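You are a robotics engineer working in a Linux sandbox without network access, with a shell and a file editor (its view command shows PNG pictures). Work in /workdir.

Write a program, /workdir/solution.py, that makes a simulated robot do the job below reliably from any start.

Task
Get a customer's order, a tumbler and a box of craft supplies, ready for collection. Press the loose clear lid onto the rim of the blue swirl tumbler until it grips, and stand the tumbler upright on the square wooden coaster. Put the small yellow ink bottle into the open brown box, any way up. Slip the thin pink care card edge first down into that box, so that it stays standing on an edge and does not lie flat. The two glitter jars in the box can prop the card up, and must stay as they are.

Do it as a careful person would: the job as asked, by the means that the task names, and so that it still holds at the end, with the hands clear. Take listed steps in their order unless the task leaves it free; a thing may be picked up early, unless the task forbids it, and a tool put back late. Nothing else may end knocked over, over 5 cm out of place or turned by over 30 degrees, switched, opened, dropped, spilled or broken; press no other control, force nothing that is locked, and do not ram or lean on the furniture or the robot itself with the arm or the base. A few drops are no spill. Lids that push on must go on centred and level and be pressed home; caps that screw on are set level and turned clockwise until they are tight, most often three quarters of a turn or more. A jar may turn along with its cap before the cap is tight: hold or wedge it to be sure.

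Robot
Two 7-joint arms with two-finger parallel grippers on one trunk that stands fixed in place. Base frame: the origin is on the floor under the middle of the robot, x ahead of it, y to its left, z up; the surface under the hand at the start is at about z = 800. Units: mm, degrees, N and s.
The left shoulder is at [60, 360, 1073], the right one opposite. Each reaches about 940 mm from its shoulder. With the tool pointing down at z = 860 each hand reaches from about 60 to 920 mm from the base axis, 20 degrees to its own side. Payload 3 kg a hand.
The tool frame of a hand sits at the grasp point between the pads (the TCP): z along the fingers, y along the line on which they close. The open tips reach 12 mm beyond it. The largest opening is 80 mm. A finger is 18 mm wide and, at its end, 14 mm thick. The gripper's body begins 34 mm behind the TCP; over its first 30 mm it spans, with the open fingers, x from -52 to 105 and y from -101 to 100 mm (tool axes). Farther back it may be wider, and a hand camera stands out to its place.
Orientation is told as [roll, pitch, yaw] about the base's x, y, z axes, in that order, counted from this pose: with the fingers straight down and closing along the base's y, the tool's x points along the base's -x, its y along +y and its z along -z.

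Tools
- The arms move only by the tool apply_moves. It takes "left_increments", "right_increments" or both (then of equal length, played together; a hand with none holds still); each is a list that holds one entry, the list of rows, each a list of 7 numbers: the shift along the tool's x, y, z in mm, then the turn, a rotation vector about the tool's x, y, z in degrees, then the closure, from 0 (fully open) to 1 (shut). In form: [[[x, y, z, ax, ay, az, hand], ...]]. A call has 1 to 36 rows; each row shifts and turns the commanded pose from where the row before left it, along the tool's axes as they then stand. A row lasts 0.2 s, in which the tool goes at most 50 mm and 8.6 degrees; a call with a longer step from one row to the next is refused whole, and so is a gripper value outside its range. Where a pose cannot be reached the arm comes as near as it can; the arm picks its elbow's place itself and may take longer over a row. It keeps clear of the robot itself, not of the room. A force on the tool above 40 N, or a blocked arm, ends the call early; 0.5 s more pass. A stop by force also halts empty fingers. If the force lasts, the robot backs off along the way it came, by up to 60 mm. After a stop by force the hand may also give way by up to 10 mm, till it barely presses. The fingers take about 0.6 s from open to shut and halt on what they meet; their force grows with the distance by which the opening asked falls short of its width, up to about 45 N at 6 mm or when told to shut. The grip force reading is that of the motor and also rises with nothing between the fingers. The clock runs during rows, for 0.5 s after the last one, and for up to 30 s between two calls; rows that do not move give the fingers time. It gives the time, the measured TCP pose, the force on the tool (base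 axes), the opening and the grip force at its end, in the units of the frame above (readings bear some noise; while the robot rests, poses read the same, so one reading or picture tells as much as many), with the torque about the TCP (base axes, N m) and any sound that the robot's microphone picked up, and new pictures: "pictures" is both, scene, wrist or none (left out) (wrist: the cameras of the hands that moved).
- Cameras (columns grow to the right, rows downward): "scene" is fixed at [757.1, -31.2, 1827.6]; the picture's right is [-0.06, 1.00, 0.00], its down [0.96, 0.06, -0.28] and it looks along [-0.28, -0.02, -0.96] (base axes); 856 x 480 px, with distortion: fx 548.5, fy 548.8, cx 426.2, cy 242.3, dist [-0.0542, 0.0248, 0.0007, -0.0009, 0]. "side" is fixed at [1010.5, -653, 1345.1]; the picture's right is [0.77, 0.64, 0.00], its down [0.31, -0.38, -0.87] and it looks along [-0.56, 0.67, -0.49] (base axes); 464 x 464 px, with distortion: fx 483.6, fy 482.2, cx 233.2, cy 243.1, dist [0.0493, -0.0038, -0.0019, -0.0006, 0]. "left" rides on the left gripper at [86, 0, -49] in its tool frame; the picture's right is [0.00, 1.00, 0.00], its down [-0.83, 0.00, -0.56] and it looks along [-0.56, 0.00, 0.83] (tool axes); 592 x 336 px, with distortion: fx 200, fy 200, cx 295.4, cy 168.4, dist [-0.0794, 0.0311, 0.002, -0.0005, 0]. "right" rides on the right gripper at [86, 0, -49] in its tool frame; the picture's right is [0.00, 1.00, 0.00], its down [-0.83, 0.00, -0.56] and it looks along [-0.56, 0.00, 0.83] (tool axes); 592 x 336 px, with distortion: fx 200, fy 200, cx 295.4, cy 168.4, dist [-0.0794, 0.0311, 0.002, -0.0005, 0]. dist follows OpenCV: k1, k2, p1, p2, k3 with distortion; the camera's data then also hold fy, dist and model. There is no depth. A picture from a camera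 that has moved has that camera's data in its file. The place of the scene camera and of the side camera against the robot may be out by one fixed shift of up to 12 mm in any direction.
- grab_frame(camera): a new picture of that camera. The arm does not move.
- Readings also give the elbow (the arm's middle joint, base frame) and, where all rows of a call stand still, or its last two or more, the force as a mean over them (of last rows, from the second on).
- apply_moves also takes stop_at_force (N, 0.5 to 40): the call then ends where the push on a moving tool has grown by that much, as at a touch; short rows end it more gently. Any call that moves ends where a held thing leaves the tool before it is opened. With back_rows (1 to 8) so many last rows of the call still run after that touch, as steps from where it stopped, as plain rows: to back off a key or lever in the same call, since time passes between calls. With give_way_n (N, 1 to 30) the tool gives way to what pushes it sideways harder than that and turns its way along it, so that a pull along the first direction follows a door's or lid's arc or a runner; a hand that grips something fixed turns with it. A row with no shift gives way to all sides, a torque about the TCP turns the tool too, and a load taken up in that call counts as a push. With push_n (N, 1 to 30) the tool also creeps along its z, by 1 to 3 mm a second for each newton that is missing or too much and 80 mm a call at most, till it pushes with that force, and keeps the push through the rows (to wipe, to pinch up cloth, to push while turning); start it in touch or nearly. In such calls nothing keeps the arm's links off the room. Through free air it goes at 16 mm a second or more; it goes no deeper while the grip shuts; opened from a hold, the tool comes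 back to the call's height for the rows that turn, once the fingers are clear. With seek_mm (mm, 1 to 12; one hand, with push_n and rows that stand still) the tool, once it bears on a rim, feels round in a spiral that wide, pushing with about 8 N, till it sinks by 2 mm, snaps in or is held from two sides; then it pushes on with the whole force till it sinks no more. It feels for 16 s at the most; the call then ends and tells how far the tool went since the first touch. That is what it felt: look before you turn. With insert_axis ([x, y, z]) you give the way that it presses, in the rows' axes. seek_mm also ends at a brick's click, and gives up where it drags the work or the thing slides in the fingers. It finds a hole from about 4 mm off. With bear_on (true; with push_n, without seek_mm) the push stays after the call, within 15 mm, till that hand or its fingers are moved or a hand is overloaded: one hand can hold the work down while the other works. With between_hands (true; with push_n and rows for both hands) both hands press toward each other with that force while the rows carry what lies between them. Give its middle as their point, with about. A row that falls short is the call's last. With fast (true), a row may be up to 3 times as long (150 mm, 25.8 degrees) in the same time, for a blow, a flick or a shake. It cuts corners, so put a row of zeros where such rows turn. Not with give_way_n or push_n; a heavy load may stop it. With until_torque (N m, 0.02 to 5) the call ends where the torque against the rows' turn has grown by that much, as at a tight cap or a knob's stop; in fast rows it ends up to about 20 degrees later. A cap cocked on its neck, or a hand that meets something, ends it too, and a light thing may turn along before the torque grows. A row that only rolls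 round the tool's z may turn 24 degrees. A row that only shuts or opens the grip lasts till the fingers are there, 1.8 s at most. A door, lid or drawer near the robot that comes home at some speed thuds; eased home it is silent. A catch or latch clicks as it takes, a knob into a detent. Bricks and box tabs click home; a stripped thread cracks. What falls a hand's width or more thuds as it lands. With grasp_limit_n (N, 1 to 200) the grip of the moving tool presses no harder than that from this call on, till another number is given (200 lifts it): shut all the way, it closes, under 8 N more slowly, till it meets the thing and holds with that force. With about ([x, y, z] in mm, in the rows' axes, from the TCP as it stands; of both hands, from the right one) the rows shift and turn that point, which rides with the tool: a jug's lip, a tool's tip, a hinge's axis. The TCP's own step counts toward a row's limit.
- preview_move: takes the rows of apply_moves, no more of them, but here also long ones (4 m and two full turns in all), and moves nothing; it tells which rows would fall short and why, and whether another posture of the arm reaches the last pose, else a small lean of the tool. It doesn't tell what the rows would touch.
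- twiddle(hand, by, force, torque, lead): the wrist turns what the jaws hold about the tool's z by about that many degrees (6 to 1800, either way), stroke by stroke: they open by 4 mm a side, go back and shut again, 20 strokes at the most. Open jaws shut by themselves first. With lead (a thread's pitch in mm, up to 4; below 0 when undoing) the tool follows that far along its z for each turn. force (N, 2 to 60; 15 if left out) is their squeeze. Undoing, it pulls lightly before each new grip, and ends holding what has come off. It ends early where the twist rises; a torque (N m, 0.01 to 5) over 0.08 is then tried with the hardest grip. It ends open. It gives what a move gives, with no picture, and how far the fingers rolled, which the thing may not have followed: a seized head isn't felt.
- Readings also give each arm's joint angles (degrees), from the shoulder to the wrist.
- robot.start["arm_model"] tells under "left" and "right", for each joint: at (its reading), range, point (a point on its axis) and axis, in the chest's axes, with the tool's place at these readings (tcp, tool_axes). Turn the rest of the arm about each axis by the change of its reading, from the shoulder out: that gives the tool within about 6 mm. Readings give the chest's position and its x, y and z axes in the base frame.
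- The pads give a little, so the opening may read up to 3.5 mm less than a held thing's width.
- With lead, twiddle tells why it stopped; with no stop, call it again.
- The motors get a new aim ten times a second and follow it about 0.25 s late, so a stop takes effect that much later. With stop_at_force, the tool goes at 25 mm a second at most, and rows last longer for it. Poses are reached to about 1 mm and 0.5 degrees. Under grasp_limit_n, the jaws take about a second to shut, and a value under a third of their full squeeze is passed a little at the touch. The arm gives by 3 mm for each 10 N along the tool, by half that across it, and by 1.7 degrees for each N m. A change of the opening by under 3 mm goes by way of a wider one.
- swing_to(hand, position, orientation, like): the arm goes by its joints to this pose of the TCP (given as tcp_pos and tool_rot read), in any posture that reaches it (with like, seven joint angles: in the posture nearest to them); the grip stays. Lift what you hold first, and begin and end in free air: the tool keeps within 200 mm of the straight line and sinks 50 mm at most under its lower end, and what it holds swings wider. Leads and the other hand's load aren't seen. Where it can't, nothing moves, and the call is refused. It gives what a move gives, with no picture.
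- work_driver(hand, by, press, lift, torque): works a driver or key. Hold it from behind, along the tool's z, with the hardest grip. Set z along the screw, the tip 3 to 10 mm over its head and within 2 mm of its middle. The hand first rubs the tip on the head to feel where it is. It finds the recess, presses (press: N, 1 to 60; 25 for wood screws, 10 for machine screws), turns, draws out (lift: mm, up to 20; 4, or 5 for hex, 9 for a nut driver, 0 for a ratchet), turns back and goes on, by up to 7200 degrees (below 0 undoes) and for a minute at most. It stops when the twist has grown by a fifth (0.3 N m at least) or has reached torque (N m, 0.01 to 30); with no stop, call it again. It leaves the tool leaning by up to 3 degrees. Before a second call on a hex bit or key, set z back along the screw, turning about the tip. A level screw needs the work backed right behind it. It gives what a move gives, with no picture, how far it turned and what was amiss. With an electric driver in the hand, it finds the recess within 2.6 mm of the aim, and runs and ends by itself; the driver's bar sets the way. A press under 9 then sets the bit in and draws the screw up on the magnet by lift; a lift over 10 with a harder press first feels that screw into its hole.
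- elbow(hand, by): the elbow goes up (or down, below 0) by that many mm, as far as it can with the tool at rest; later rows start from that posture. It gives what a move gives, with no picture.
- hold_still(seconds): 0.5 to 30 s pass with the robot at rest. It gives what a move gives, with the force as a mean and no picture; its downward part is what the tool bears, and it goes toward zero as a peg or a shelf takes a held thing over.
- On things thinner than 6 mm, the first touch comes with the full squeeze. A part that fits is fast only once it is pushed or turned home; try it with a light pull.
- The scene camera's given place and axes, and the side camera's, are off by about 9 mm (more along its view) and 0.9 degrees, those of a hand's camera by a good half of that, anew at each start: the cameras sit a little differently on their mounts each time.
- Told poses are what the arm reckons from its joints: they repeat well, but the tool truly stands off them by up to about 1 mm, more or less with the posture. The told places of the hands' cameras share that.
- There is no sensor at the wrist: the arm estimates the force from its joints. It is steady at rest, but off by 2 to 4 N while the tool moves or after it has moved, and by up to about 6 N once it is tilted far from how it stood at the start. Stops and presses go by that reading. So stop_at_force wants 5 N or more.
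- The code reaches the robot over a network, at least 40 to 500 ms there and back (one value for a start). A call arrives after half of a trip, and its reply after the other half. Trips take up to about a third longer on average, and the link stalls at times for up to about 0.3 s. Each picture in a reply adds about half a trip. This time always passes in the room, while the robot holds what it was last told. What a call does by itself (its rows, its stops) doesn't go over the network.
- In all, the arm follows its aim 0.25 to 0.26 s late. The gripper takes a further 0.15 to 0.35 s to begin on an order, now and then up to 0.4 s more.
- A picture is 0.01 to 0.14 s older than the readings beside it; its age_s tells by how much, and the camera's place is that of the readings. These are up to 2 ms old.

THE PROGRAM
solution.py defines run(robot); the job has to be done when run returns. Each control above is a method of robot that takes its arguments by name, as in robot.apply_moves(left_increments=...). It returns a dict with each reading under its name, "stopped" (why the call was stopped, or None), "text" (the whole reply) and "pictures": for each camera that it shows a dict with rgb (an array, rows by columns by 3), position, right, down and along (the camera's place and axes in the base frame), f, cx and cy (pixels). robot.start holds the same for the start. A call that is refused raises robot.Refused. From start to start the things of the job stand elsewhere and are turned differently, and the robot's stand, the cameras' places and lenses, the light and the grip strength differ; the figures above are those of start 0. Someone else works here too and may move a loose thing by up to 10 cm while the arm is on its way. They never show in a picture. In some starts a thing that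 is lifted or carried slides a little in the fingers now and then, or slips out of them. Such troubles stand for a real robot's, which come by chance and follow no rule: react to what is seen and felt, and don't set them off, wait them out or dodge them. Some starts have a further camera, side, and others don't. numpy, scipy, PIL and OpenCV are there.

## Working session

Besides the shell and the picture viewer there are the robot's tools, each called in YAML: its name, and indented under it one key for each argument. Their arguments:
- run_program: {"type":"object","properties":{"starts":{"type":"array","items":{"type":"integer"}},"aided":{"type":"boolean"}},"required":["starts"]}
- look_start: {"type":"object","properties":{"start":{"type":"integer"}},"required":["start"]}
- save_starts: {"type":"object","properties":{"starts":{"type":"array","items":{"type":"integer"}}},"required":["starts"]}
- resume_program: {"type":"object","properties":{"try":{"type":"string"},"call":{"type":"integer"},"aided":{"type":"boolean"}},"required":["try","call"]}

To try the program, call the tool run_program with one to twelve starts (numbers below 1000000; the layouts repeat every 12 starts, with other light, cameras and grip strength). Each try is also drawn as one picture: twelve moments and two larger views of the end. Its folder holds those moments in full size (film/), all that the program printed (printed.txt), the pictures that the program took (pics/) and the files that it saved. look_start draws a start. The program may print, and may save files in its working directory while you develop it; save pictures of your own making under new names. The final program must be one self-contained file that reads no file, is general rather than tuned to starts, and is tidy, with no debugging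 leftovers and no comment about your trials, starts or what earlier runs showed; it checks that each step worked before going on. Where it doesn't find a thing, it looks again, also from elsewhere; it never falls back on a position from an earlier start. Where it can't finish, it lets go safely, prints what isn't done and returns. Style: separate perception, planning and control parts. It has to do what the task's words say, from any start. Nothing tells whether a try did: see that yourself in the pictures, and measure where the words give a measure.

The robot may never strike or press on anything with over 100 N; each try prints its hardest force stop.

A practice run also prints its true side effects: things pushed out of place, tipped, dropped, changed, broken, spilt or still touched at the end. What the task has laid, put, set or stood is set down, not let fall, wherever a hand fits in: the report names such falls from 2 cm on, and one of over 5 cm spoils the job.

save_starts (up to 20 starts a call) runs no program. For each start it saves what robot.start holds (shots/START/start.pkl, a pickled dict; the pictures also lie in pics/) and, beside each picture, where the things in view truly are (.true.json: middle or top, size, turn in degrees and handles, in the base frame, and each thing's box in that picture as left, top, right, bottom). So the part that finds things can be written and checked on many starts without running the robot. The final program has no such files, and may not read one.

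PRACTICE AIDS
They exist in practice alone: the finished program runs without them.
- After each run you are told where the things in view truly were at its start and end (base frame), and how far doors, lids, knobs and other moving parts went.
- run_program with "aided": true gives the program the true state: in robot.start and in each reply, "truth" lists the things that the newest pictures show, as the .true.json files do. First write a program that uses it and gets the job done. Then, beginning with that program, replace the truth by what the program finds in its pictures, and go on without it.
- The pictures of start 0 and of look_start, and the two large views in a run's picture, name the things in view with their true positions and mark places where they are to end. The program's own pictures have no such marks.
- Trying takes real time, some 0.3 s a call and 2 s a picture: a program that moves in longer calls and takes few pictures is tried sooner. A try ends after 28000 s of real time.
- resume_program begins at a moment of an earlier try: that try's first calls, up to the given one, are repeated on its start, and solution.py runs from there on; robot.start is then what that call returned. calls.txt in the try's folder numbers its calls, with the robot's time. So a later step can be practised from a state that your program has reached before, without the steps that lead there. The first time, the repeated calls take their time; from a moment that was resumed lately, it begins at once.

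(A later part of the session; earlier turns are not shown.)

```bash
cd /workdir && cat dev/src/60_job.py
```

```text
# ----------------------------------------------------------------------------------------------
# The job
# ----------------------------------------------------------------------------------------------

class Job(Bench):
    """The steps of the job. Each raises Setback unless it has seen or felt that it worked."""

    def __init__(self, robot):
        super().__init__(robot)
        self.homes = {}  # by each thing's name, the spot from which it was first taken
        self.lid_on = False  # whether the lid is thought to lie on the tumbler
        self.packed_bottle = None  # where in the box it shows
        self.edge = None
        self.upset = False  # whether a step was broken off

    def attempt(self, step, tries=6):
        """Tries a step, clearing up after each setback. Tells whether it worked."""
        for _ in range(tries):
            try:
                if self.upset:
                    self.clear_up()
                step()
                return True
            except Setback as setback:
                print(f"Setback: {setback}.")
                self.upset = True
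                if isinstance(setback, Slip):
                    self.note_drop(setback.name, setback.xy)
        return False

    def note_drop(self, name, xy):
        self.dropped[name] = xy
        self.places.pop(name, None)
        if name == "lid":
            self.shapes[name] = LID
            self.lid_on = "tumbler" in self.places and distance(xy, self.lid_seat()[:2]) < 100
        elif name == "tumbler" and not self.snapped():  # it has slid out from under its lid
            self.note_drop("lid", xy)
            if self.busy.upright() and self.busy.holds("lid"):
                self.busy.load = Load("lid", None, box_points((-40, 40), (-40, 40), (10, 32), 80))

    def clear_up(self):
        """Sets down what is held, as a rule where it was taken from, and draws the hand clear."""
        hand = next((hand for hand in self.hands if hand.load), self.busy)
        if hand.load and hand.load.grasp is None:
            hand.load.grasp = self.plan_lid_rest(hand)
        if hand.load and abs(hand.load.grasp[3]) > 45:
            self.lay_on_edge(hand, hand.load.grasp)
        elif hand.load:
            self.travel(hand, raised(hand.load.grasp, 28))
            hand.lower(35, force=5)
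        hand.let_go(min(hand.width + 20, OPEN))
        if not hand.upright():
            self.park(hand)
        self.upset = False

    def look_round(self):
        """Finds the things roughly, and measures the mounts of the hands' cameras."""
        self.survey()
        for name in self.shapes:
            self.pick_out(name, self.survey_views, 0.8)
        for hand in self.hands:
            names = sorted(("tumbler", "card", "coaster"), key=lambda name: distance(
                self.find(name)[:2], (550, 250 * hand.outward)))
            for name in names:
                if hand.mount is None:
                    self.attempt(lambda: self.calibrate(hand, name), tries=1)
            if hand.mount is None:
                raise Setback(f"the mount of the {hand.side} camera could not be measured")

    def finish(self):
        for hand in self.hands:
            self.park(hand)

    # Ways of taking things and setting them down

    def take(self, hand, name, force=200.0):
        self.homes.setdefault(name, self.places[name][:2])
        hand.take(name, self.shapes[name].corners(self.places[name], 1), force)

    def pick_up(self, name, plan, opening=OPEN, force=200.0):
        """Looks at a low thing, takes it and lifts it a little. Gives the hand and the last pose
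        of the plan."""
        hand, stops = self.approach(name, plan)
        hand.open(opening)
        if self.shapes[name] in (LID, CAP) and name not in self.dropped:
            hand.settle(raised(stops[1], 46))
            self.confirm(hand, name)
        if not hand.come_down_to(stops[1]):
            raise Setback(f"the hand met something on its way down to the {name}")
        self.take(hand, name, force)
        hand.rise(20, step=10)
        return hand, stops[-1]

    def set_down(self, hand, goal, shape, opening=OPEN):
        """Sets the load down on the table, where it is to show by that shape."""
        self.travel(hand, raised(goal, 25))
        hand.lower(35, force=5)
        xy = goal[:2] + (tool_axes(goal) @ hand.load.corners.mean(axis=0))[:2]
        yaw = self.places[shape.name][2] + goal[5] - hand.load.grasp[5]
        self.shapes[shape.name], self.places[shape.name] = shape, np.r_[xy, yaw]
        hand.let_go(opening)

    def measure_edge(self, xy):
        """Finds the table's edge, and measures it abreast of that spot."""
        rough = find_table_edge(self.survey_views, Edge(np.array([400.0, 0.0]), 0.0), 130, 12, 900)
        self.edge = None
        if rough is not None:
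            over = rough.at_depth(xy, 95)
            view = self.look_from((hand, [make_pose(over, TABLE + z, rough.inward, 25)])
                                  for hand in self.nearest_hands(xy) for z in (160, 280))
            abreast = Edge(rough.at_depth(xy, 0), rough.inward)
            self.edge = find_table_edge([view], abreast, 30, 4, 400)
            print("edge", self.edge)  # DBG
        if self.edge is None:
            self.survey()
            raise Setback("the table's edge does not show")

    def pinch(self, hand, shape, place):
        """Takes a flat thing by the part that juts out over the table's edge."""
        high, near, pinch = pinch_route(hand, shape, place)
        self.swing_out(hand, high, LEVEL_POSTURE)
        hand.opening = 28.0 + shape.top - TABLE
        hand.move(near, step=25)
        hand.settle(near)
        hand.move(pinch, step=5, stop_at_force=8)
        hand.take(shape.name, replace(shape, above=4.0).corners(place) - [0, 0, 2])
        hand.rise(40, step=10)

    def lay_on_edge(self, hand, pinch):
        if hand.upright():
            self.swing_out(hand, raised(backed(pinch, -40), 190), LEVEL_POSTURE)
        hand.move(at_height(pinch, hand.pose[2]), raised(pinch, 20), step=20)
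        hand.settle(raised(pinch, 10))
        hand.move(raised(pinch, 2), step=3)

    # The lid

    def plan_lid(self, goal, stop=None, closing=None):
        """The way to bring the lid's top to the goal; if a stop is given, the fingers close along
        that heading there."""
        top = lift(self.places["lid"][:2], self.shapes["lid"].top)
        options = lid_visits(self.nearest_hands(goal), top, goal)
        if stop is not None:
            options = closing_along(options, stop, closing)
        return choose(options, self.blocks("lid"), wanted=12)

    def plan_lid_rest(self, hand):
        """The pose in which to lay down a lid that has come off: where it first lay, or else on
        the coaster. The tumbler may stand anywhere on the way that the hand has come."""
        hand.move(at_height(hand.pose, RAISED_WALL.crown + 45), step=15)
        start, end = self.homes["tumbler"], self.dropped["tumbler"]
        way = Block((start + end) / 2, RAISED_WALL.top, (distance(start, end) / 2, 0),
                    WALL.radius + 5, bearing(start, end))
        tops = [lift(self.homes["lid"], LID.top),
                lift(self.places["coaster"][:2], COASTER.top + LID.top - TABLE)]
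        _, (rest,) = choose(lid_rests(hand, tops), self.blocks() + [way], wanted=12)
        self.dropped["lid"] = rest[:2]
        return rest

    def lid_seat(self):
        """Where the middle of the lid's top is once it is on the tumbler."""
        return lift(self.find("tumbler")[:2], self.on_tumbler(RIM).crown)

    def feel_lid_home(self, closings):
        """Takes the lid where it is known to lie but does not show well, trying the fingers along
        one heading after the other, and lays it where it first lay."""
        for closing in closings:
            hand, (_, grasp, home) = self.plan_lid(lift(self.homes["lid"], LID.top), 1, closing)
            self.travel(hand, raised(grasp, 40))
            if hand.come_down_to(grasp):
                self.take(hand, "lid")
                hand.rise(20, step=5)
                return self.set_down(hand, home, LID)
            hand.rise(40)
        raise Setback("the fingers do not get round the lid")

    def turn_lid_over(self):
        """Lays the lid over the table's edge, pinches it there, and rolls it over."""
        self.measure_edge(self.homes["lid"])
        pincher, place = plan_pinch(self.nearest_hands(self.homes["lid"]), LID, self.homes["lid"],
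                                    self.edge, self.blocks("lid"))
        hand, goal = self.pick_up("lid", lambda: self.plan_lid(lift(place[:2], LID.top), 2,
                                                               self.edge.inward))
        self.set_down(hand, goal, LID)
        self.pinch(pincher, LID, place)
        high, _, pinch = pinch_route(pincher, LID, place)
        half_turn = -180 * pincher.outward
        pincher.move(high, step=20)
        pincher.play([rolled(pincher.pose, by) for by in np.linspace(0, half_turn, 24)])
        self.lay_on_edge(pincher, rolled(pinch, half_turn))
        pincher.let_go(45.0)
        self.park(pincher)
        self.places["lid"] = place * [1, 1, 0]
        self.feel_lid_home(self.edge.inward + np.array([0, 90]))

    def retrieve_lid(self):
        """Brings a lid that has dropped back to where it first lay, the right way up."""
        hand, goal = self.pick_up("lid", lambda: self.plan_lid(lift(self.homes["lid"], LID.top)))
        upside_down = hand.width < BRIM_GRIP
        self.set_down(hand, goal, LID)
        if upside_down:
            self.turn_lid_over()
        del self.dropped["lid"]

    def take_lid(self):
        """Gives the hand, and the yaw at which it is to lay the lid on the tumbler."""
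        def plan():
            return self.plan_lid(self.lid_seat())

        def plan_rim():
            hand, (_, _, seat) = plan()
            return hand, [raised(seat, 45), seat]

        self.find("tumbler")
        self.shapes["tumbler"] = self.on_tumbler(RIM)
        for name in ("box", "lid"):
            self.inspect(name)
        if "lid" in self.dropped:
            self.retrieve_lid()
        self.inspect("tumbler")
        self.approach("tumbler", plan_rim)
        hand, seat = self.pick_up("lid", plan)
        if hand.width < BRIM_GRIP:
            self.dropped["lid"] = self.places["lid"][:2]
            raise Setback("the lid is not held by its brim")
        return hand, seat[5]

    def lay_lid(self):
        hand, yaw = self.take_lid()
        grasp, top = hand.load.grasp, self.lid_seat()
        middle = (lift(self.places["lid"][:2], LID.top) - grasp[:3]) @ tool_axes(grasp) * [1, 0, 1]
        seat = make_pose(top, top[2], yaw, grasp[4])
        over, near, *way = lid_entry(shifted(seat, -tool_axes(seat) @ middle), top)
        self.travel(hand, over)
        self.confirm(hand, "tumbler")
        for _ in range(3):
            hand.settle(near, within=0.7)
            hand.follow(way, step=1.5, turn=1.3, stop_at_force=7)
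            print("seat", hand.pose - way[-1])  # DBG
            if hand.pose[2] - way[-1][2] < 2.0 and abs(hand.pose[4] - way[-1][4]) < 1.5:
                break
            hand.rise(14, step=4)
        else:
            raise Setback("the lid does not go into the rim")
        hand.settle(way[-1], within=0.7)
        if not hand.lower(6, force=5, step=1):
            raise Setback("the tumbler is not under the lid")
        print("seated", hand.pose - way[-1], hand.sounds)  # DBG
        hand.open()
        self.lid_on = True
        del self.places["lid"]
        hand.rise(40)

    def snapped(self):
        return self.sounds[-1:] == ["snap"]

    def touch_lid(self):
        """Sets shut fingers on the middle of the lid. Gives the hand, and by how much the lid
        stands higher than one that lies in the rim."""
        self.shapes["tumbler"] = self.on_tumbler(WALL)
        top = self.lid_seat()
        hands = sorted(self.hands, key=lambda hand: hand is not self.busy)
        hand, (touch,) = choose(press_visits(hands, top), self.blocks())
        self.travel(hand, raised(touch, 35))
        hand.open(0.0)
        hand.settle(raised(touch, 20))
        if not hand.lower(28, step=2):
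            hand.rise(40)
            self.inspect("tumbler")
            self.lid_on = distance(self.lid_seat(), top) > 15
            raise Setback("the fingers did not meet the lid")
        print("press height", hand.pose[2] - touch[2], hand.sounds)  # DBG
        return hand, hand.pose[2] - touch[2]

    def close_tumbler(self):
        if not self.lid_on:
            self.lay_lid()
        hand, proud = self.touch_lid()
        if proud > 3.0:
            hand.rise(30, step=10)
            self.shapes["lid"] = self.on_tumbler(ASKEW_LID)
            self.places["lid"] = self.places["tumbler"]
            self.feel_lid_home(hand.pose[5] + np.array([90, 0, 45, 135]))
            self.lid_on = False
            raise Setback("the lid lay askew on the rim")
        for deeper in (7, 3, 3):  # the arm gives, so the force grows with the depth
            hand.follow([raised(hand.pose, -deeper)] * 3, step=2)
            print("pressed", hand.force, hand.sounds)  # DBG
            if self.snapped():
                break
        hand.follow([raised(hand.pose, 45)], step=10)
        if not self.snapped():
            raise Setback("the lid has not snapped home")
        self.places.pop("lid", None)

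    # The tumbler

    def tumbler_stands(self):
        off = distance(self.places["tumbler"][:2], self.find("coaster")[:2])
        print("tumbler off the coaster's middle", off)  # DBG
        return self.shapes["tumbler"] == RAISED_WALL and off < 10

    def way_to_coaster_is_free(self):
        tumbler, coaster = self.places["tumbler"], self.places["coaster"]
        if distance(tumbler[:2], coaster[:2]) > 300:
            return False
        middle = (tumbler + coaster) / 2
        view = self.look_from(vantages(self.nearest_hands(middle), COASTER, middle, up=160))
        view.hide(self.shapes["tumbler"].corners(tumbler, 5))
        view.hide(COASTER.corners(coaster, 5))
        free = way_is_bare(view, tumbler, coaster, WALL.radius + 25)
        print("way free", free)  # DBG
        return free

    def take_tumbler(self):
        """Gives the hand, and the pose in which it would stand the tumbler on the coaster."""
        def plan():
            options = grasps(hands, wall, self.places["tumbler"], self.places["coaster"])
            return choose(options, self.blocks("tumbler"), wanted=15, last_hang=205)

        wall, hands = self.shapes["tumbler"], self.nearest_hands(self.places["coaster"])
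        grasps = top_grasps
        try:
            self.replan(plan)
        except Setback:
            hands, grasps = hands[:1], side_grasps
            out = hands[0].outward
            self.swing_out(hands[0], make_pose((600, 150 * out), TABLE + 400, -165 * out, 88),
                           AHEAD_POSTURE)
        hand, (_, grasp, stand) = self.approach("tumbler", plan)
        hand.settle(backed(grasp, 42 if hand.upright() else 65))
        hand.move(grasp, step=4, stop_at_force=6)
        self.take(hand, "tumbler")
        return hand, stand

    def lower_tumbler(self, hand):
        """Lowers the tumbler onto the coaster; anew if it is seen to hang askew in the fingers."""
        for last_try in (False, False, True):
            if not hand.lower(34, force=5):
                raise Setback("the tumbler did not come to stand on the coaster")
            if last_try or not hand.upright():
                return
            offset = base_offset(hand.view(with_load=True), self.places["coaster"])
            print("stand height", hand.pose[2] - 1012, "base", offset)  # DBG
            if np.hypot(*offset) < 5:
                return
            hand.move(raised(hand.pose, 10), raised(righted(hand.pose, offset), 10), step=4, turn=1)

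    def stand_tumbler(self):
        if "tumbler" in self.dropped and not self.snapped():
            self.close_tumbler()
        self.shapes["tumbler"] = self.on_tumbler(WALL)
        self.inspect("tumbler")
        if self.tumbler_stands():
            return
        if self.shapes["tumbler"] == WALL:
            self.inspect("coaster")
        low = self.way_to_coaster_is_free()
        hand, stand = self.take_tumbler()
        over = raised(stand, 27)
        hand.move(at_height(hand.pose, over[2]), step=8)
        if low:
            hand.move(over, step=25)
        else:
            self.travel(hand, over)
        self.confirm(hand, "coaster")
        self.lower_tumbler(hand)
        self.shapes["tumbler"] = RAISED_WALL
        self.places["tumbler"] = self.places["coaster"] * [1, 1, 0]
        hand.let_go(OPEN)
        if hand.upright():
            hand.move(shifted(hand.pose, -35 * heading(stand[5])))
        else:
            hand.move(backed(hand.pose, 55))
        if not (self.sight(hand.view(), "tumbler") and self.tumbler_stands()):
            raise Setback("the tumbler does not stand in the middle of the coaster")
        self.park(hand)

    # The bottle

    def bottle_is_packed(self):
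        _, self.packed_bottle = self.look_into_box("ink")
        return self.packed_bottle is not None

    def right_bottle(self):
        """Lays the fallen bottle where it first stood, and stands it up there."""
        def laying():
            options = laying_visits(hands, self.places["bottle"], home)
            return choose(options, self.blocks("bottle"), wanted=12)

        def righting():
            return choose(righting_visits(hands, self.places["bottle"]), self.blocks("bottle"))

        home = self.homes.setdefault("bottle", self.places["bottle"][:2])
        hands = self.nearest_hands(home)
        for plan, shape in ((laying, FALLEN), (righting, CAP)):
            hand, goal = self.pick_up("bottle", plan, 55.0, 25.0)
            self.set_down(hand, goal, shape, 55.0)
        self.inspect("bottle")

    def plan_berth(self, hands):
        return choose(berth_visits(hands, self.places["box"]), self.blocks("bottle"), wanted=7)

    def pack_bottle(self):
        def plan():
            bottle, blocks = self.places["bottle"], self.blocks("bottle")
            hand, (berth,) = self.plan_berth(self.nearest_hands(bottle))
            return choose(bottle_visits(hand, bottle, berth[5], blocks), blocks)

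        if "bottle" in self.places or "bottle" not in self.homes:
            self.inspect("box")
        elif self.bottle_is_packed():
            return
        self.inspect("bottle")
        if self.shapes["bottle"] is FALLEN:
            self.right_bottle()
        hand, _ = self.pick_up("bottle", plan, 50.0, 25.0)
        _, (berth,) = self.plan_berth([hand])
        self.travel(hand, raised(berth, 116))
        self.confirm(hand, "box", within=5)
        hand.settle(raised(berth, 110))
        met = hand.lower(116, force=5, step=5)
        print("bottle height", hand.pose[2] - berth[2])  # DBG
        if not met or hand.pose[2] - berth[2] > 30:
            raise Setback("the bottle did not come to stand in the box")
        hand.open(38.0)
        del self.places["bottle"]
        hand.rise(110)
        if not self.bottle_is_packed():
            raise Setback("the bottle does not show in the box")

    # The card

    def slide_card(self, hand, goal, turning):
        def plan():
            options = slide_visits(hand, self.places["card"], goal, turning, self.edge)
            return choose(options, self.blocks(), wanted=15)

        _, (_, start, end) = self.approach("card", plan)
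        hand.open(OPEN if turning else 30.0)
        hand.settle(raised(start, 12))
        self.confirm(hand, "card")
        if not hand.lower(20, step=2):
            raise Setback("the fingers did not meet the card")
        hand.follow([raised(hand.pose, -3.5)], step=2)
        hand.follow([at_height(end, hand.pose[2])], step=10, turn=4)
        self.places["card"] = self.places["card"] + (hand.pose - start)[[0, 1, 5]]
        hand.rise(10, step=5)
        hand.rise(100)
        if not self.sight(hand.view(), "card"):
            raise Setback("the card did not slide along with the fingers")
        print("card at", self.places["card"], "goal", goal, turning)  # DBG

    def offer_card(self):
        """Slides the card to where it juts out over the table's edge."""
        self.inspect("card")
        xy = self.places["card"][:2]
        self.measure_edge(xy)
        hand, goal = plan_pinch(self.nearest_hands(xy), CARD, xy, self.edge, self.blocks())
        for _ in range(12):
            card = self.places["card"]
            slide = next_slide(card, goal, self.edge)
            if slide is None:
                return hand, np.r_[card[:2], goal[2] + wrap(card[2] - goal[2], 180)]
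            self.slide_card(hand, *slide)
        raise Setback("the card will not slide to the table's edge")

    def turn_card_upright(self, hand):
        """Brings the pinched card in over the table, and up, and points it down."""
        start = hand.load.grasp
        ahead = tool_axes(start)[:2, 2]
        hand.move(shifted(start, lift(40 * ahead, 50)), shifted(start, lift(40 * ahead, 130)),
                  shifted(start, lift(100 * ahead, 200)))
        upright = make_pose(start[:2] + 130 * ahead, TABLE + 250, -90 * hand.outward)
        like = hand.model.solve(upright, DOWN_POSTURE, rounds=40)
        hand.swing(upright, DOWN_POSTURE if like is None else like)

    def card_is_packed(self):
        view, _ = self.look_into_box("pink")
        return view is not None and not card_lies_across(view, self.places["box"])

    def pack_card(self):
        def plan():
            options = slot_visits(hand, self.places["box"], self.jars, self.packed_bottle, corners)
            return choose(options, self.blocks())[1]

        if "card" in self.places:
            self.inspect("box")
        elif self.card_is_packed():
            return
        hand, card = self.offer_card()
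        self.pinch(hand, CARD, card)
        self.turn_card_upright(hand)
        corners = hand.load.corners
        self.travel(hand, plan()[0])
        self.confirm(hand, "box", within=5)
        view = self.other(hand).view()
        hand.hide_fingers(view)
        hand.hide(view, GRIPPER_BODY)
        corners = held_card(view, hand.pose, corners)
        entry, slot = plan()
        hand.settle(entry)
        hand.move(slot, step=10)
        hand.open(40.0)
        del self.places["card"]
        hand.move(backed(slot, 100), step=15)
        if not self.card_is_packed():
            raise Setback("the card does not stand in the box")


def run(robot):
    job = Job(robot)
    steps = {"pressing the lid onto the tumbler": job.close_tumbler,
             "standing the tumbler on the coaster": job.stand_tumbler,
             "putting the ink bottle into the box": job.pack_bottle,
             "slipping the card into the box": job.pack_card}
    ready = job.attempt(job.look_round)
    for name, step in steps.items():
        if not (ready and job.attempt(step)):
            print(f"Not done: {name}.")
    if not job.attempt(job.finish):
        print("Not done: drawing the hands clear.")
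```

```bash
cd /workdir && cat dev/src/30_planning.py dev/src/32_visits.py
```

```text
# ----------------------------------------------------------------------------------------------
# Planning
# ----------------------------------------------------------------------------------------------

def box_points(x, y, z, spacing=18.0):
    """Points on the surface of the box that spans the three ranges."""
    ticks = [np.linspace(a, b, int(np.ceil((b - a) / spacing)) + 1) for a, b in (x, y, z)]
    points = grid(*ticks)
    surface = np.ones(points.shape[:3], bool)
    surface[1:-1, 1:-1, 1:-1] = False
    return points[surface]


OPEN = 80.0  # the widest opening
FINGERTIP = 12.3  # beyond the grasp point
GRIPPER_BODY = np.vstack([box_points((-22, 22), (-101, 101), (-64, -34)),
                          box_points((-32, 32), (-104, 104), (-100, -64)),
                          box_points((-52, -22), (-22, 22), (-80, -34)),
                          box_points((62, 108), (-24, 24), (-85, -34))])


class ArmModel:
    """Kinematics and rough shape of one arm."""

    def __init__(self, start, side):
        model, chest = start["arm_model"][side], np.array(start["chest position"])
        self.zero = np.array(model["at"])
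        self.low, self.high = np.array(model["range"], float).T
        self.low[3] = 30.0  # the elbow is stretched out here
        self.points = np.array(model["point"]) + chest
        self.shoulder = self.points[0, :2]
        self.axes = np.array(model["axis"]) / np.linalg.norm(model["axis"], axis=1)[:, None]
        self.cross = np.array([np.cross(np.eye(3), axis) for axis in self.axes])
        self.tcp = np.array(model["tcp"]) + chest
        self.tool = np.array(model["tool_axes"]).T
        self.mirror = 1.0 if side == "right" else -1.0

    def forward(self, joints):
        """The tool's place and axes, and a point on each joint's axis and its direction."""
        angles = np.radians(joints - self.zero)[:, None, None]
        turns = (np.eye(3) + np.sin(angles) * self.cross
                 + (1 - np.cos(angles)) * self.cross @ self.cross)
        rotation, shift, points, axes = np.eye(3), np.zeros(3), [], []
        for turn, point, axis in zip(turns, self.points, self.axes):
            points.append(rotation @ point + shift)
            axes.append(rotation @ axis)
            rotation = rotation @ turn
            shift = points[-1] - rotation @ point
        return rotation @ self.tcp + shift, rotation @ self.tool, np.array(points), np.array(axes)

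    def solve(self, pose, joints, rounds=12):
        """The nearby joint angles that give the pose, or None."""
        wanted = tool_axes(pose)
        for _ in range(rounds):
            tcp, tool, points, axes = self.forward(joints)
            error = np.r_[(pose[:3] - tcp) / 300, Rotation.from_matrix(wanted @ tool.T).as_rotvec()]
            if np.linalg.norm(error) < 3e-3:
                return joints
            jacobian = np.vstack([np.cross(axes, tcp - points).T / 300, axes.T])
            change = jacobian.T @ np.linalg.solve(jacobian @ jacobian.T + 1e-3 * np.eye(6), error)
            change = np.degrees(change)
            joints = joints + change * min(1.0, 20 / np.abs(change).max())
        return None

    def may_reach(self, pose):
        """A quick test that rules out poses that are plainly too far off."""
        axis = tool_axes(pose)[:, 2]
        offset = pose[:3] - 207 * axis - self.points[0]
        along = offset @ axis
        return np.hypot(along, np.sqrt(offset @ offset - along ** 2) - 88) < 712

    def has_slack(self, joints, margin=8.0):
        return joints is not None and min((joints - self.low).min(),
                                          (self.high - joints).min()) > margin

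    def balls(self, joints):
        """Centres and radii of balls that cover the arm from the elbow to the gripper."""
        tcp, tool, points, axes = self.forward(joints)
        elbow, wrist = points[3], points[5]
        forearm, inward = axes[4] * self.mirror, axes[5] * self.mirror
        balls = [(tcp - tool[:, 2] * back, 52) for back in (135, 170, 207, 240)]
        balls += [(tcp - tool[:, 2] * 128 + tool[:, 1] * across, 34) for across in (-55, 55)]
        balls += [(wrist, 60), (wrist + inward * 70, 60), (elbow, 95)]
        balls += [(wrist - forearm * back + inward * out, radius)
                  for back, out, radius in ((70, 90, 45), (140, 70, 55), (210, 20, 70),
                                            (290, 0, 70))]
        return np.array([b[0] for b in balls]), np.array([b[1] for b in balls], float)


@dataclass
class Block:
    """An upright obstacle: a rectangle, widened all round by radius, up to the height top."""
    xy: np.ndarray
    top: float
    half: tuple = (0.0, 0.0)
    radius: float = 0.0
    yaw: float = 0.0

    def gaps(self, points):
        beyond = np.abs((points[:, :2] - self.xy) @ turn_matrix(self.yaw)) - self.half
        side = (np.linalg.norm(np.maximum(beyond, 0), axis=1)
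                + np.minimum(beyond.max(axis=1), 0) - self.radius)
        above = points[:, 2] - self.top
        return (np.hypot(np.maximum(side, 0), np.maximum(above, 0))
                + np.minimum(np.maximum(side, above), 0))


def least_gap(points, obstacles, radii=0.0):
    return min([np.inf] + [(obstacle.gaps(points) - radii).min() for obstacle in obstacles])


def gripper_gap(pose, obstacles):
    return least_gap(GRIPPER_BODY @ tool_axes(pose).T + pose[:3], obstacles)


def finger_gap(pose, opening, obstacles):
    fingers = box_points((-9, 9), (-opening / 2 - 24, opening / 2 + 24), (-20, FINGERTIP))
    return least_gap(fingers @ tool_axes(pose).T + pose[:3], obstacles)


def rehearse(model, joints, route, obstacles):
    """The least room that the arm has along the route; minus infinity if it cannot follow it."""
    room = np.inf
    for start, goal in zip(route, route[1:]):
        for pose in between(start, goal, 60, 20):
            joints = model.solve(pose, joints)
            if not model.has_slack(joints):
                return -np.inf
            centres, radii = model.balls(joints)
            room = min(room, gripper_gap(pose, obstacles), least_gap(centres, obstacles, radii))
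    return room


def route_over(start, goal, blocks, hang):
    """The way up, across and down for a hand whose load hangs down that far."""
    change = np.abs(goal - start)
    if np.hypot(*change[:2]) < 20 and change[3:].max() < 5:
        return [goal]
    line = lift(np.linspace(start[:2], goal[:2], 12), TABLE)
    height = hang + max([CLUTTER] + [b.top + 15 for b in blocks if b.gaps(line).min() < 140])
    return [at_height(start, max(height, start[2])), at_height(goal, max(height, goal[2])), goal]


def choose(options, blocks, wanted=20.0, last_hang=0.0):
    """Of the options (a hand and the poses that it is to visit), the first that leaves the wanted
    room all the way, or else the roomiest. On its last leg the hand has a load that hangs down
    by last_hang."""
    best, most = None, 3.0
    for hand, stops in options:
        if min(gripper_gap(stop, blocks) for stop in stops) <= most:
            continue
        if not all(hand.model.may_reach(stop) for stop in stops):
            continue
        if any(distance(stop, end) < 12 for stop in stops for end in hand.dead_ends):
            continue
        route = [hand.pose]
        for stop in stops:
            hang = max(hand.hang(), last_hang * (stop is stops[-1]))
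            route += route_over(route[-1], stop, blocks, hang)
        room = rehearse(hand.model, hand.joints, route, blocks)
        if room >= wanted:
            return hand, stops
        if room > most + 1:
            best, most = (hand, stops), room
    if best is None:
        raise Setback("no way to reach the place was found")
    return best


def grip_pose(point, yaw, pitch=0.0, roll=0.0, ahead=0.0):
    """The pose at which the point lies on the tool's axis, that far ahead of the grasp point."""
    return backed(make_pose(point, point[2], yaw, pitch, roll), ahead)


def windings(yaw, period=360.0):
    """The yaws within the wrist's range that are the same as this one, the least wound first."""
    yaws = wrap(yaw, period) + period * np.arange(-15, 16)
    return sorted(yaws[np.abs(yaws) < 230], key=abs)


def stances(hands, *pitch_groups):
    """Hands, yaws and pitches with which to take hold of a round thing, the plainest first."""
    return [(hand, yaw, pitch) for pitches in pitch_groups for hand in hands
            for pitch in pitches for yaw in windings(0.0, 15.0) if abs(yaw) <= 180]


# Joint angles that suit a hand that is parked, points down, lies on its side, or points ahead
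PARKED_POSTURE = np.array([-4.0, -34, -7, 132, -4, 82, -10])
DOWN_POSTURE = np.array([15.0, 10, 5, 100, 0, 75, -60])
LEVEL_POSTURE = np.array([40.0, 40, 10, 145, -110, 100, 90])
AHEAD_POSTURE = np.array([25.0, -12, 6, 135, -117, 54, -48])


# Each of the following gives options for choose. Where a hand works on a thing, its first pose is
# the one from which it looks at it.

def vantages(hands, shape, place, turn=0.0, up=0.0):
    """Poses from which a hand's camera sees the thing well: a box across its long side, a wall
    from some way off, other things from above."""
    back, above = {WALL.cue: (80, 55), RIM.cue: (0, 110)}.get(shape.cue, (0, 160))
    yaws = np.add(place[2] + 90, [0, 15, -15]) if shape is BOX else [0, 30, -30, 60, -60]
    for pitch, hand, more, yaw in itertools.product((0, -20, -40), hands, (0, 90, 180), yaws):
        yaw = wrap(yaw, 180) + turn
        point = lift(place[:2] - back * heading(yaw), shape.top)
        pose = grip_pose(point, yaw, pitch, ahead=above + up + more)
        if pose[2] > CLUTTER + hand.hang() - 20:
            yield hand, [pose]


def circuit_poses(hand, xy, yaw, z):
    """Poses over a thing, about that yaw and height, for measuring the camera's mount."""
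    for up, back, turn in itertools.product((0, 50, 110), (0, 30, -30), (0, 20, -20)):
        yield hand, [make_pose(xy + back * heading(yaw + turn), z + up, yaw + turn)]


def brim_grip(top, yaw, pitch, off=0.0):
    """The pose in which the very fingertips hold the brim of the lid with that top, so far off its
    middle."""
    return grip_pose(top - lift(off * heading(yaw), BRIM / 2), yaw, pitch, ahead=9.5)


def lid_visits(hands, top, goal):
    """Look, grasp the brim, and bring the lid's top to the goal. As a last resort the grasp is off
    the middle, which keeps the hand farther from a neighbour."""
    for hand, yaw, pitch in stances(hands, (0,), (10, -10), (20, -20), (35,)):
        grasp = brim_grip(top, yaw, pitch)
        yield hand, [raised(grasp, 130), grasp, brim_grip(goal, yaw, pitch)]
    for hand, yaw, pitch in stances(hands, (-20,)):
        grasp = brim_grip(top, yaw, pitch, 8)
        for last in (0, 45, -45, 90, -90):
            yield hand, [raised(grasp, 130), grasp, brim_grip(goal, last, pitch, 8)]


def lid_rests(hand, tops):
    """Lay the lid that the hand holds down with its top at one of these points."""
    for top, (_, yaw, pitch) in itertools.product(tops, stances([hand], (0,))):
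        yield hand, [brim_grip(top, yaw, pitch)]


def closing_along(options, stop, angle):
    """Those options in which the fingers close along that heading at the given stop."""
    return (option for option in options if abs(wrap(option[1][stop][5] + 90 - angle, 180)) < 10)


def lid_entry(seat, top):
    """The poses that bring a lid's top to that point: the lid is tilted so that one side of its
    plug dips into the rim, pushed against the wall there, levelled, and centred."""
    yaw, pitch, rim = seat[5], seat[4], top[2] - BRIM
    brink = top[:2] + heading(yaw) * RIM.radius
    toe = (lift(brink, rim - PLUG) - seat[:3]) @ tool_axes(seat)
    poses = []
    for ahead, height, tilt in ((-7, 20, 13), (-7, 7, 13), (-7, -3, 13), (5, -3, 13), (5.5, -4, 0),
                                (0, -5.5, 0)):
        pose = make_pose(brink + heading(yaw) * ahead, rim + height, yaw, pitch + tilt)
        poses.append(shifted(pose, -tool_axes(pose) @ toe))
    return poses


def press_visits(hands, top):
    """Touch the middle of the lid's top with shut fingers."""
    for hand, yaw, pitch in [(hands[0], hands[0].pose[5], 0)] + stances(hands, (0,), (15, -15)):
        yield hand, [grip_pose(top, yaw, pitch, ahead=FINGERTIP)]


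def top_grasps(hands, wall, place, coaster):
    """Look, grasp the tumbler from above, just under its lid, and stand it on the coaster."""
    onto_coaster = lift(coaster[:2] - place[:2], COASTER.top - wall.low)
    for hand, yaw, pitch in stances(hands, (0,), (10, -10)):
        grasp = grip_pose(lift(place[:2], wall.top - (11 if pitch else 16)), yaw, pitch,
                          ahead=5 if pitch else 0)
        look = shifted(grasp, lift(-80 * heading(yaw), 70))
        yield hand, [look, grasp, shifted(grasp, onto_coaster)]


def side_grasps(hands, wall, place, coaster):
    """The same with the hand pointing ahead, its camera on top, which reaches farther."""
    for hand, aside in itertools.product(hands, (40, 30, 50)):
        first, last = (bearing(hand.model.shoulder, xy) + (aside - 180) * hand.outward
                       for xy in (place, coaster))
        grasp = grip_pose(lift(place[:2], wall.top - 22), first, 90, ahead=6)
        stand = grip_pose(lift(coaster[:2], RAISED_WALL.top - 22), last, 90, ahead=6)
        yield hand, [raised(backed(grasp, 120), 15), grasp, stand]


def righted(pose, offset):
    """The pose that plumbs a held tumbler whose base is off by that much."""
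    x, y = np.degrees(offset @ turn_matrix(pose[5]) / (pose[2] - COASTER.top))
    return pose + [0, 0, 0, -y, x, 0]


def bottle_visits(hand, bottle, yaw, blocks):
    """Look, and grasp the bottle's cap, at that yaw if it can be."""
    for _, yaw, _ in [(hand, yaw, 0)] + stances([hand], (0,)):
        grasp = make_pose(bottle, CAP.top - 6, yaw)
        if finger_gap(grasp, 50, blocks) > 3:
            yield hand, [raised(grasp, 100), grasp]


def laying_visits(hands, bottle, spot):
    """Look, grasp the fallen bottle from above, and lay it down on a free spot with its cap
    pointing ahead and outward, which suits the wrist."""
    aim = 45 * np.sign(spot[1])
    for along, hand, yaw in itertools.product((-18, -34, 19), hands, windings(bottle[2], 180)):
        grasp = make_pose(bottle[:2] + along * heading(bottle[2]), TABLE + 16, yaw)
        for last in windings(yaw + aim - bottle[2]):
            laid = make_pose(spot + (along + 20) * heading(aim), grasp[2], last)
            yield hand, [raised(grasp, 140), grasp, laid]


def righting_visits(hands, bottle):
    """Look, grasp the fallen bottle's cap with the tool leaning over the nozzle, and stand the
    bottle up by leaning the tool the other way."""
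    cap = bottle[:2] + 21 * heading(bottle[2])
    for hand, yaw in itertools.product(hands, windings(bottle[2])):
        for last in sorted(windings(0.0, 30.0), key=lambda last: abs(last - yaw)):
            yield hand, [make_pose(cap, TABLE + 160, yaw),
                         grip_pose(lift(cap, TABLE + 14), yaw, 40, ahead=5),
                         grip_pose(lift(cap, CAP.top - 3), last, -45, ahead=5)]


def berth_visits(hands, box):
    """Stand the bottle in an end of the box, the fingers closing across the box."""
    ends = [box[:2] + heading(box[2]) * side * (BOX.half[0] - 30) for side in (-1, 1)]
    for hand in hands:
        for end in sorted(ends, key=lambda xy: distance(xy, hand.model.shoulder)):
            for yaw in windings(box[2], 180):
                yield hand, [make_pose(end, CAP.top - 6 + BOX_FLOOR - TABLE, yaw)]


# How far inside the table's edge a thing's middle lies when it is pinched there, and how far
# ahead of the grasp point it then is
OVERHUNG = {CARD: 25.0, LID: 10.0}
PINCH_AHEAD = {CARD: 49.5, LID: 29.0}
INSIDE = 75.0  # how far inside the edge the card is turned
TURNING_ROOM = 120.0  # round the hand that turns it


def pinch_route(hand, shape, place):
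    """The way by which a hand on its side comes to pinch a thing that overhangs the table."""
    pinch = grip_pose(lift(place[:2], (TABLE + shape.top) / 2), place[2] - 90 * hand.outward,
                      roll=90 * hand.outward, ahead=PINCH_AHEAD[shape])
    return [raised(backed(pinch, 50), 150), backed(pinch, 50), pinch]


def plan_pinch(hands, shape, xy, edge, blocks):
    """The hand that is to pinch the thing, and the thing's place at the table's edge for that."""
    table = Block(edge.point + heading(edge.inward) * 1000, TABLE, (1000, 2000), yaw=edge.inward)
    abreast = edge.at_depth(xy, OVERHUNG[shape])
    asides = sorted(range(-420, 421, 30), key=abs)
    for hand, aside, slant in itertools.product(hands, asides, (20, 28, 12)):
        place = np.r_[abreast + heading(edge.inward + 90) * aside,
                      edge.inward + slant * hand.outward]
        route = pinch_route(hand, shape, place)
        last = [route[-1]] + [rolled(route[-1], 180)] * (shape is LID)
        pivot = lift([edge.at_depth(place[:2], INSIDE)], TABLE + 50)
        if (not 100 < place[1] * hand.outward < 320
                or min(gripper_gap(pose, [table]) for pose in last) < 8
                or least_gap(shape.corners(place), blocks) < 15
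                or (shape is CARD and least_gap(pivot, blocks) < TURNING_ROOM)):
            continue
        joints = hand.model.solve(route[0], LEVEL_POSTURE, rounds=40)
        if hand.model.has_slack(joints, 12) and rehearse(hand.model, joints, route, blocks) > 25:
            return hand, place
    raise Setback(f"there is no room at the table's edge to take the {shape.name}")


def next_slide(card, goal, edge):
    """Where to slide the card next on its way to the goal, and whether it is to turn on the way;
    None once it is there. It is only turned while it lies wholly on the table, near the edge."""
    askew = abs(wrap(goal[2] - card[2], 180))
    astray = abs((goal - card)[:2] @ heading(edge.inward + 90))
    depth = edge.depth(card[:2])
    if askew < (5 if depth > 50 else 8):
        return None if astray < 15 and abs(depth - OVERHUNG[CARD]) < 3 else (goal, False)
    return np.r_[edge.at_depth(goal[:2], INSIDE), goal[2]], -13 < depth - INSIDE < 6


def slide_visits(hand, card, goal, turning, edge):
    """Look, set both fingertips on the card, and slide it: spread along it, so that it turns with
    them, or close together across it. Near the edge they bear on the half that has the table
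    under it. They go a little too far, since the card lags behind them."""
    turn = 1.08 * wrap(goal[2] - card[2], 180) * turning
    lead = (goal - card)[:2] * min(0.2, 7 / max(distance(goal[:2], card[:2]), 1))
    inward = heading(edge.inward + wrap(card[2] - edge.inward, 180))
    near_edge = min(edge.depth(goal[:2]), edge.depth(card[:2])) < 50
    offset = inward * (25 if near_edge else 0)
    along, across = windings(card[2] + 90, 180), windings(card[2], 180)
    for yaw in along if turning else across + windings(card[2], 15):
        start = make_pose(card[:2] + offset, CARD.top + FINGERTIP, yaw)
        end = make_pose(goal[:2] + offset + lead, start[2], yaw + turn)
        yield hand, [raised(start, 110), start, end]


def slot_visits(hand, box, jars, bottle, corners):
    """Slip the card down between the jars and a long wall, on the side away from the bottle and
    leaning a little, till its lowest corner is just over the floor."""
    middle = box[:2] + heading(box[2]) * ((np.mean(jars, axis=0) - box[:2]) @ heading(box[2]))
    sides = sorted((heading(box[2] + turn) for turn in (90, -90)), key=lambda side: side[0])
    if bottle is not None:
        sides.sort(key=lambda side: distance(bottle, middle + 35 * side) < 65)
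    lowest = corners[np.argmax(corners[:, 2])]
    foot = [lowest[0] - CARD.half[1] * np.sign(lowest[0] - corners[:, 0].mean()), 0, lowest[2]]
    for side, lean, yaw in itertools.product(sides, (6.0, -6.0), windings(box[2], 180)):
        roll = lean * np.sign(side @ heading(yaw + 90))
        slot = make_pose(middle + side * (34.5 + 0.75 * lean), BOX_FLOOR + 12, yaw, roll=roll)
        slot = shifted(slot, -tool_axes(slot) @ foot)
        yield hand, [backed(slot, 105), slot]
```

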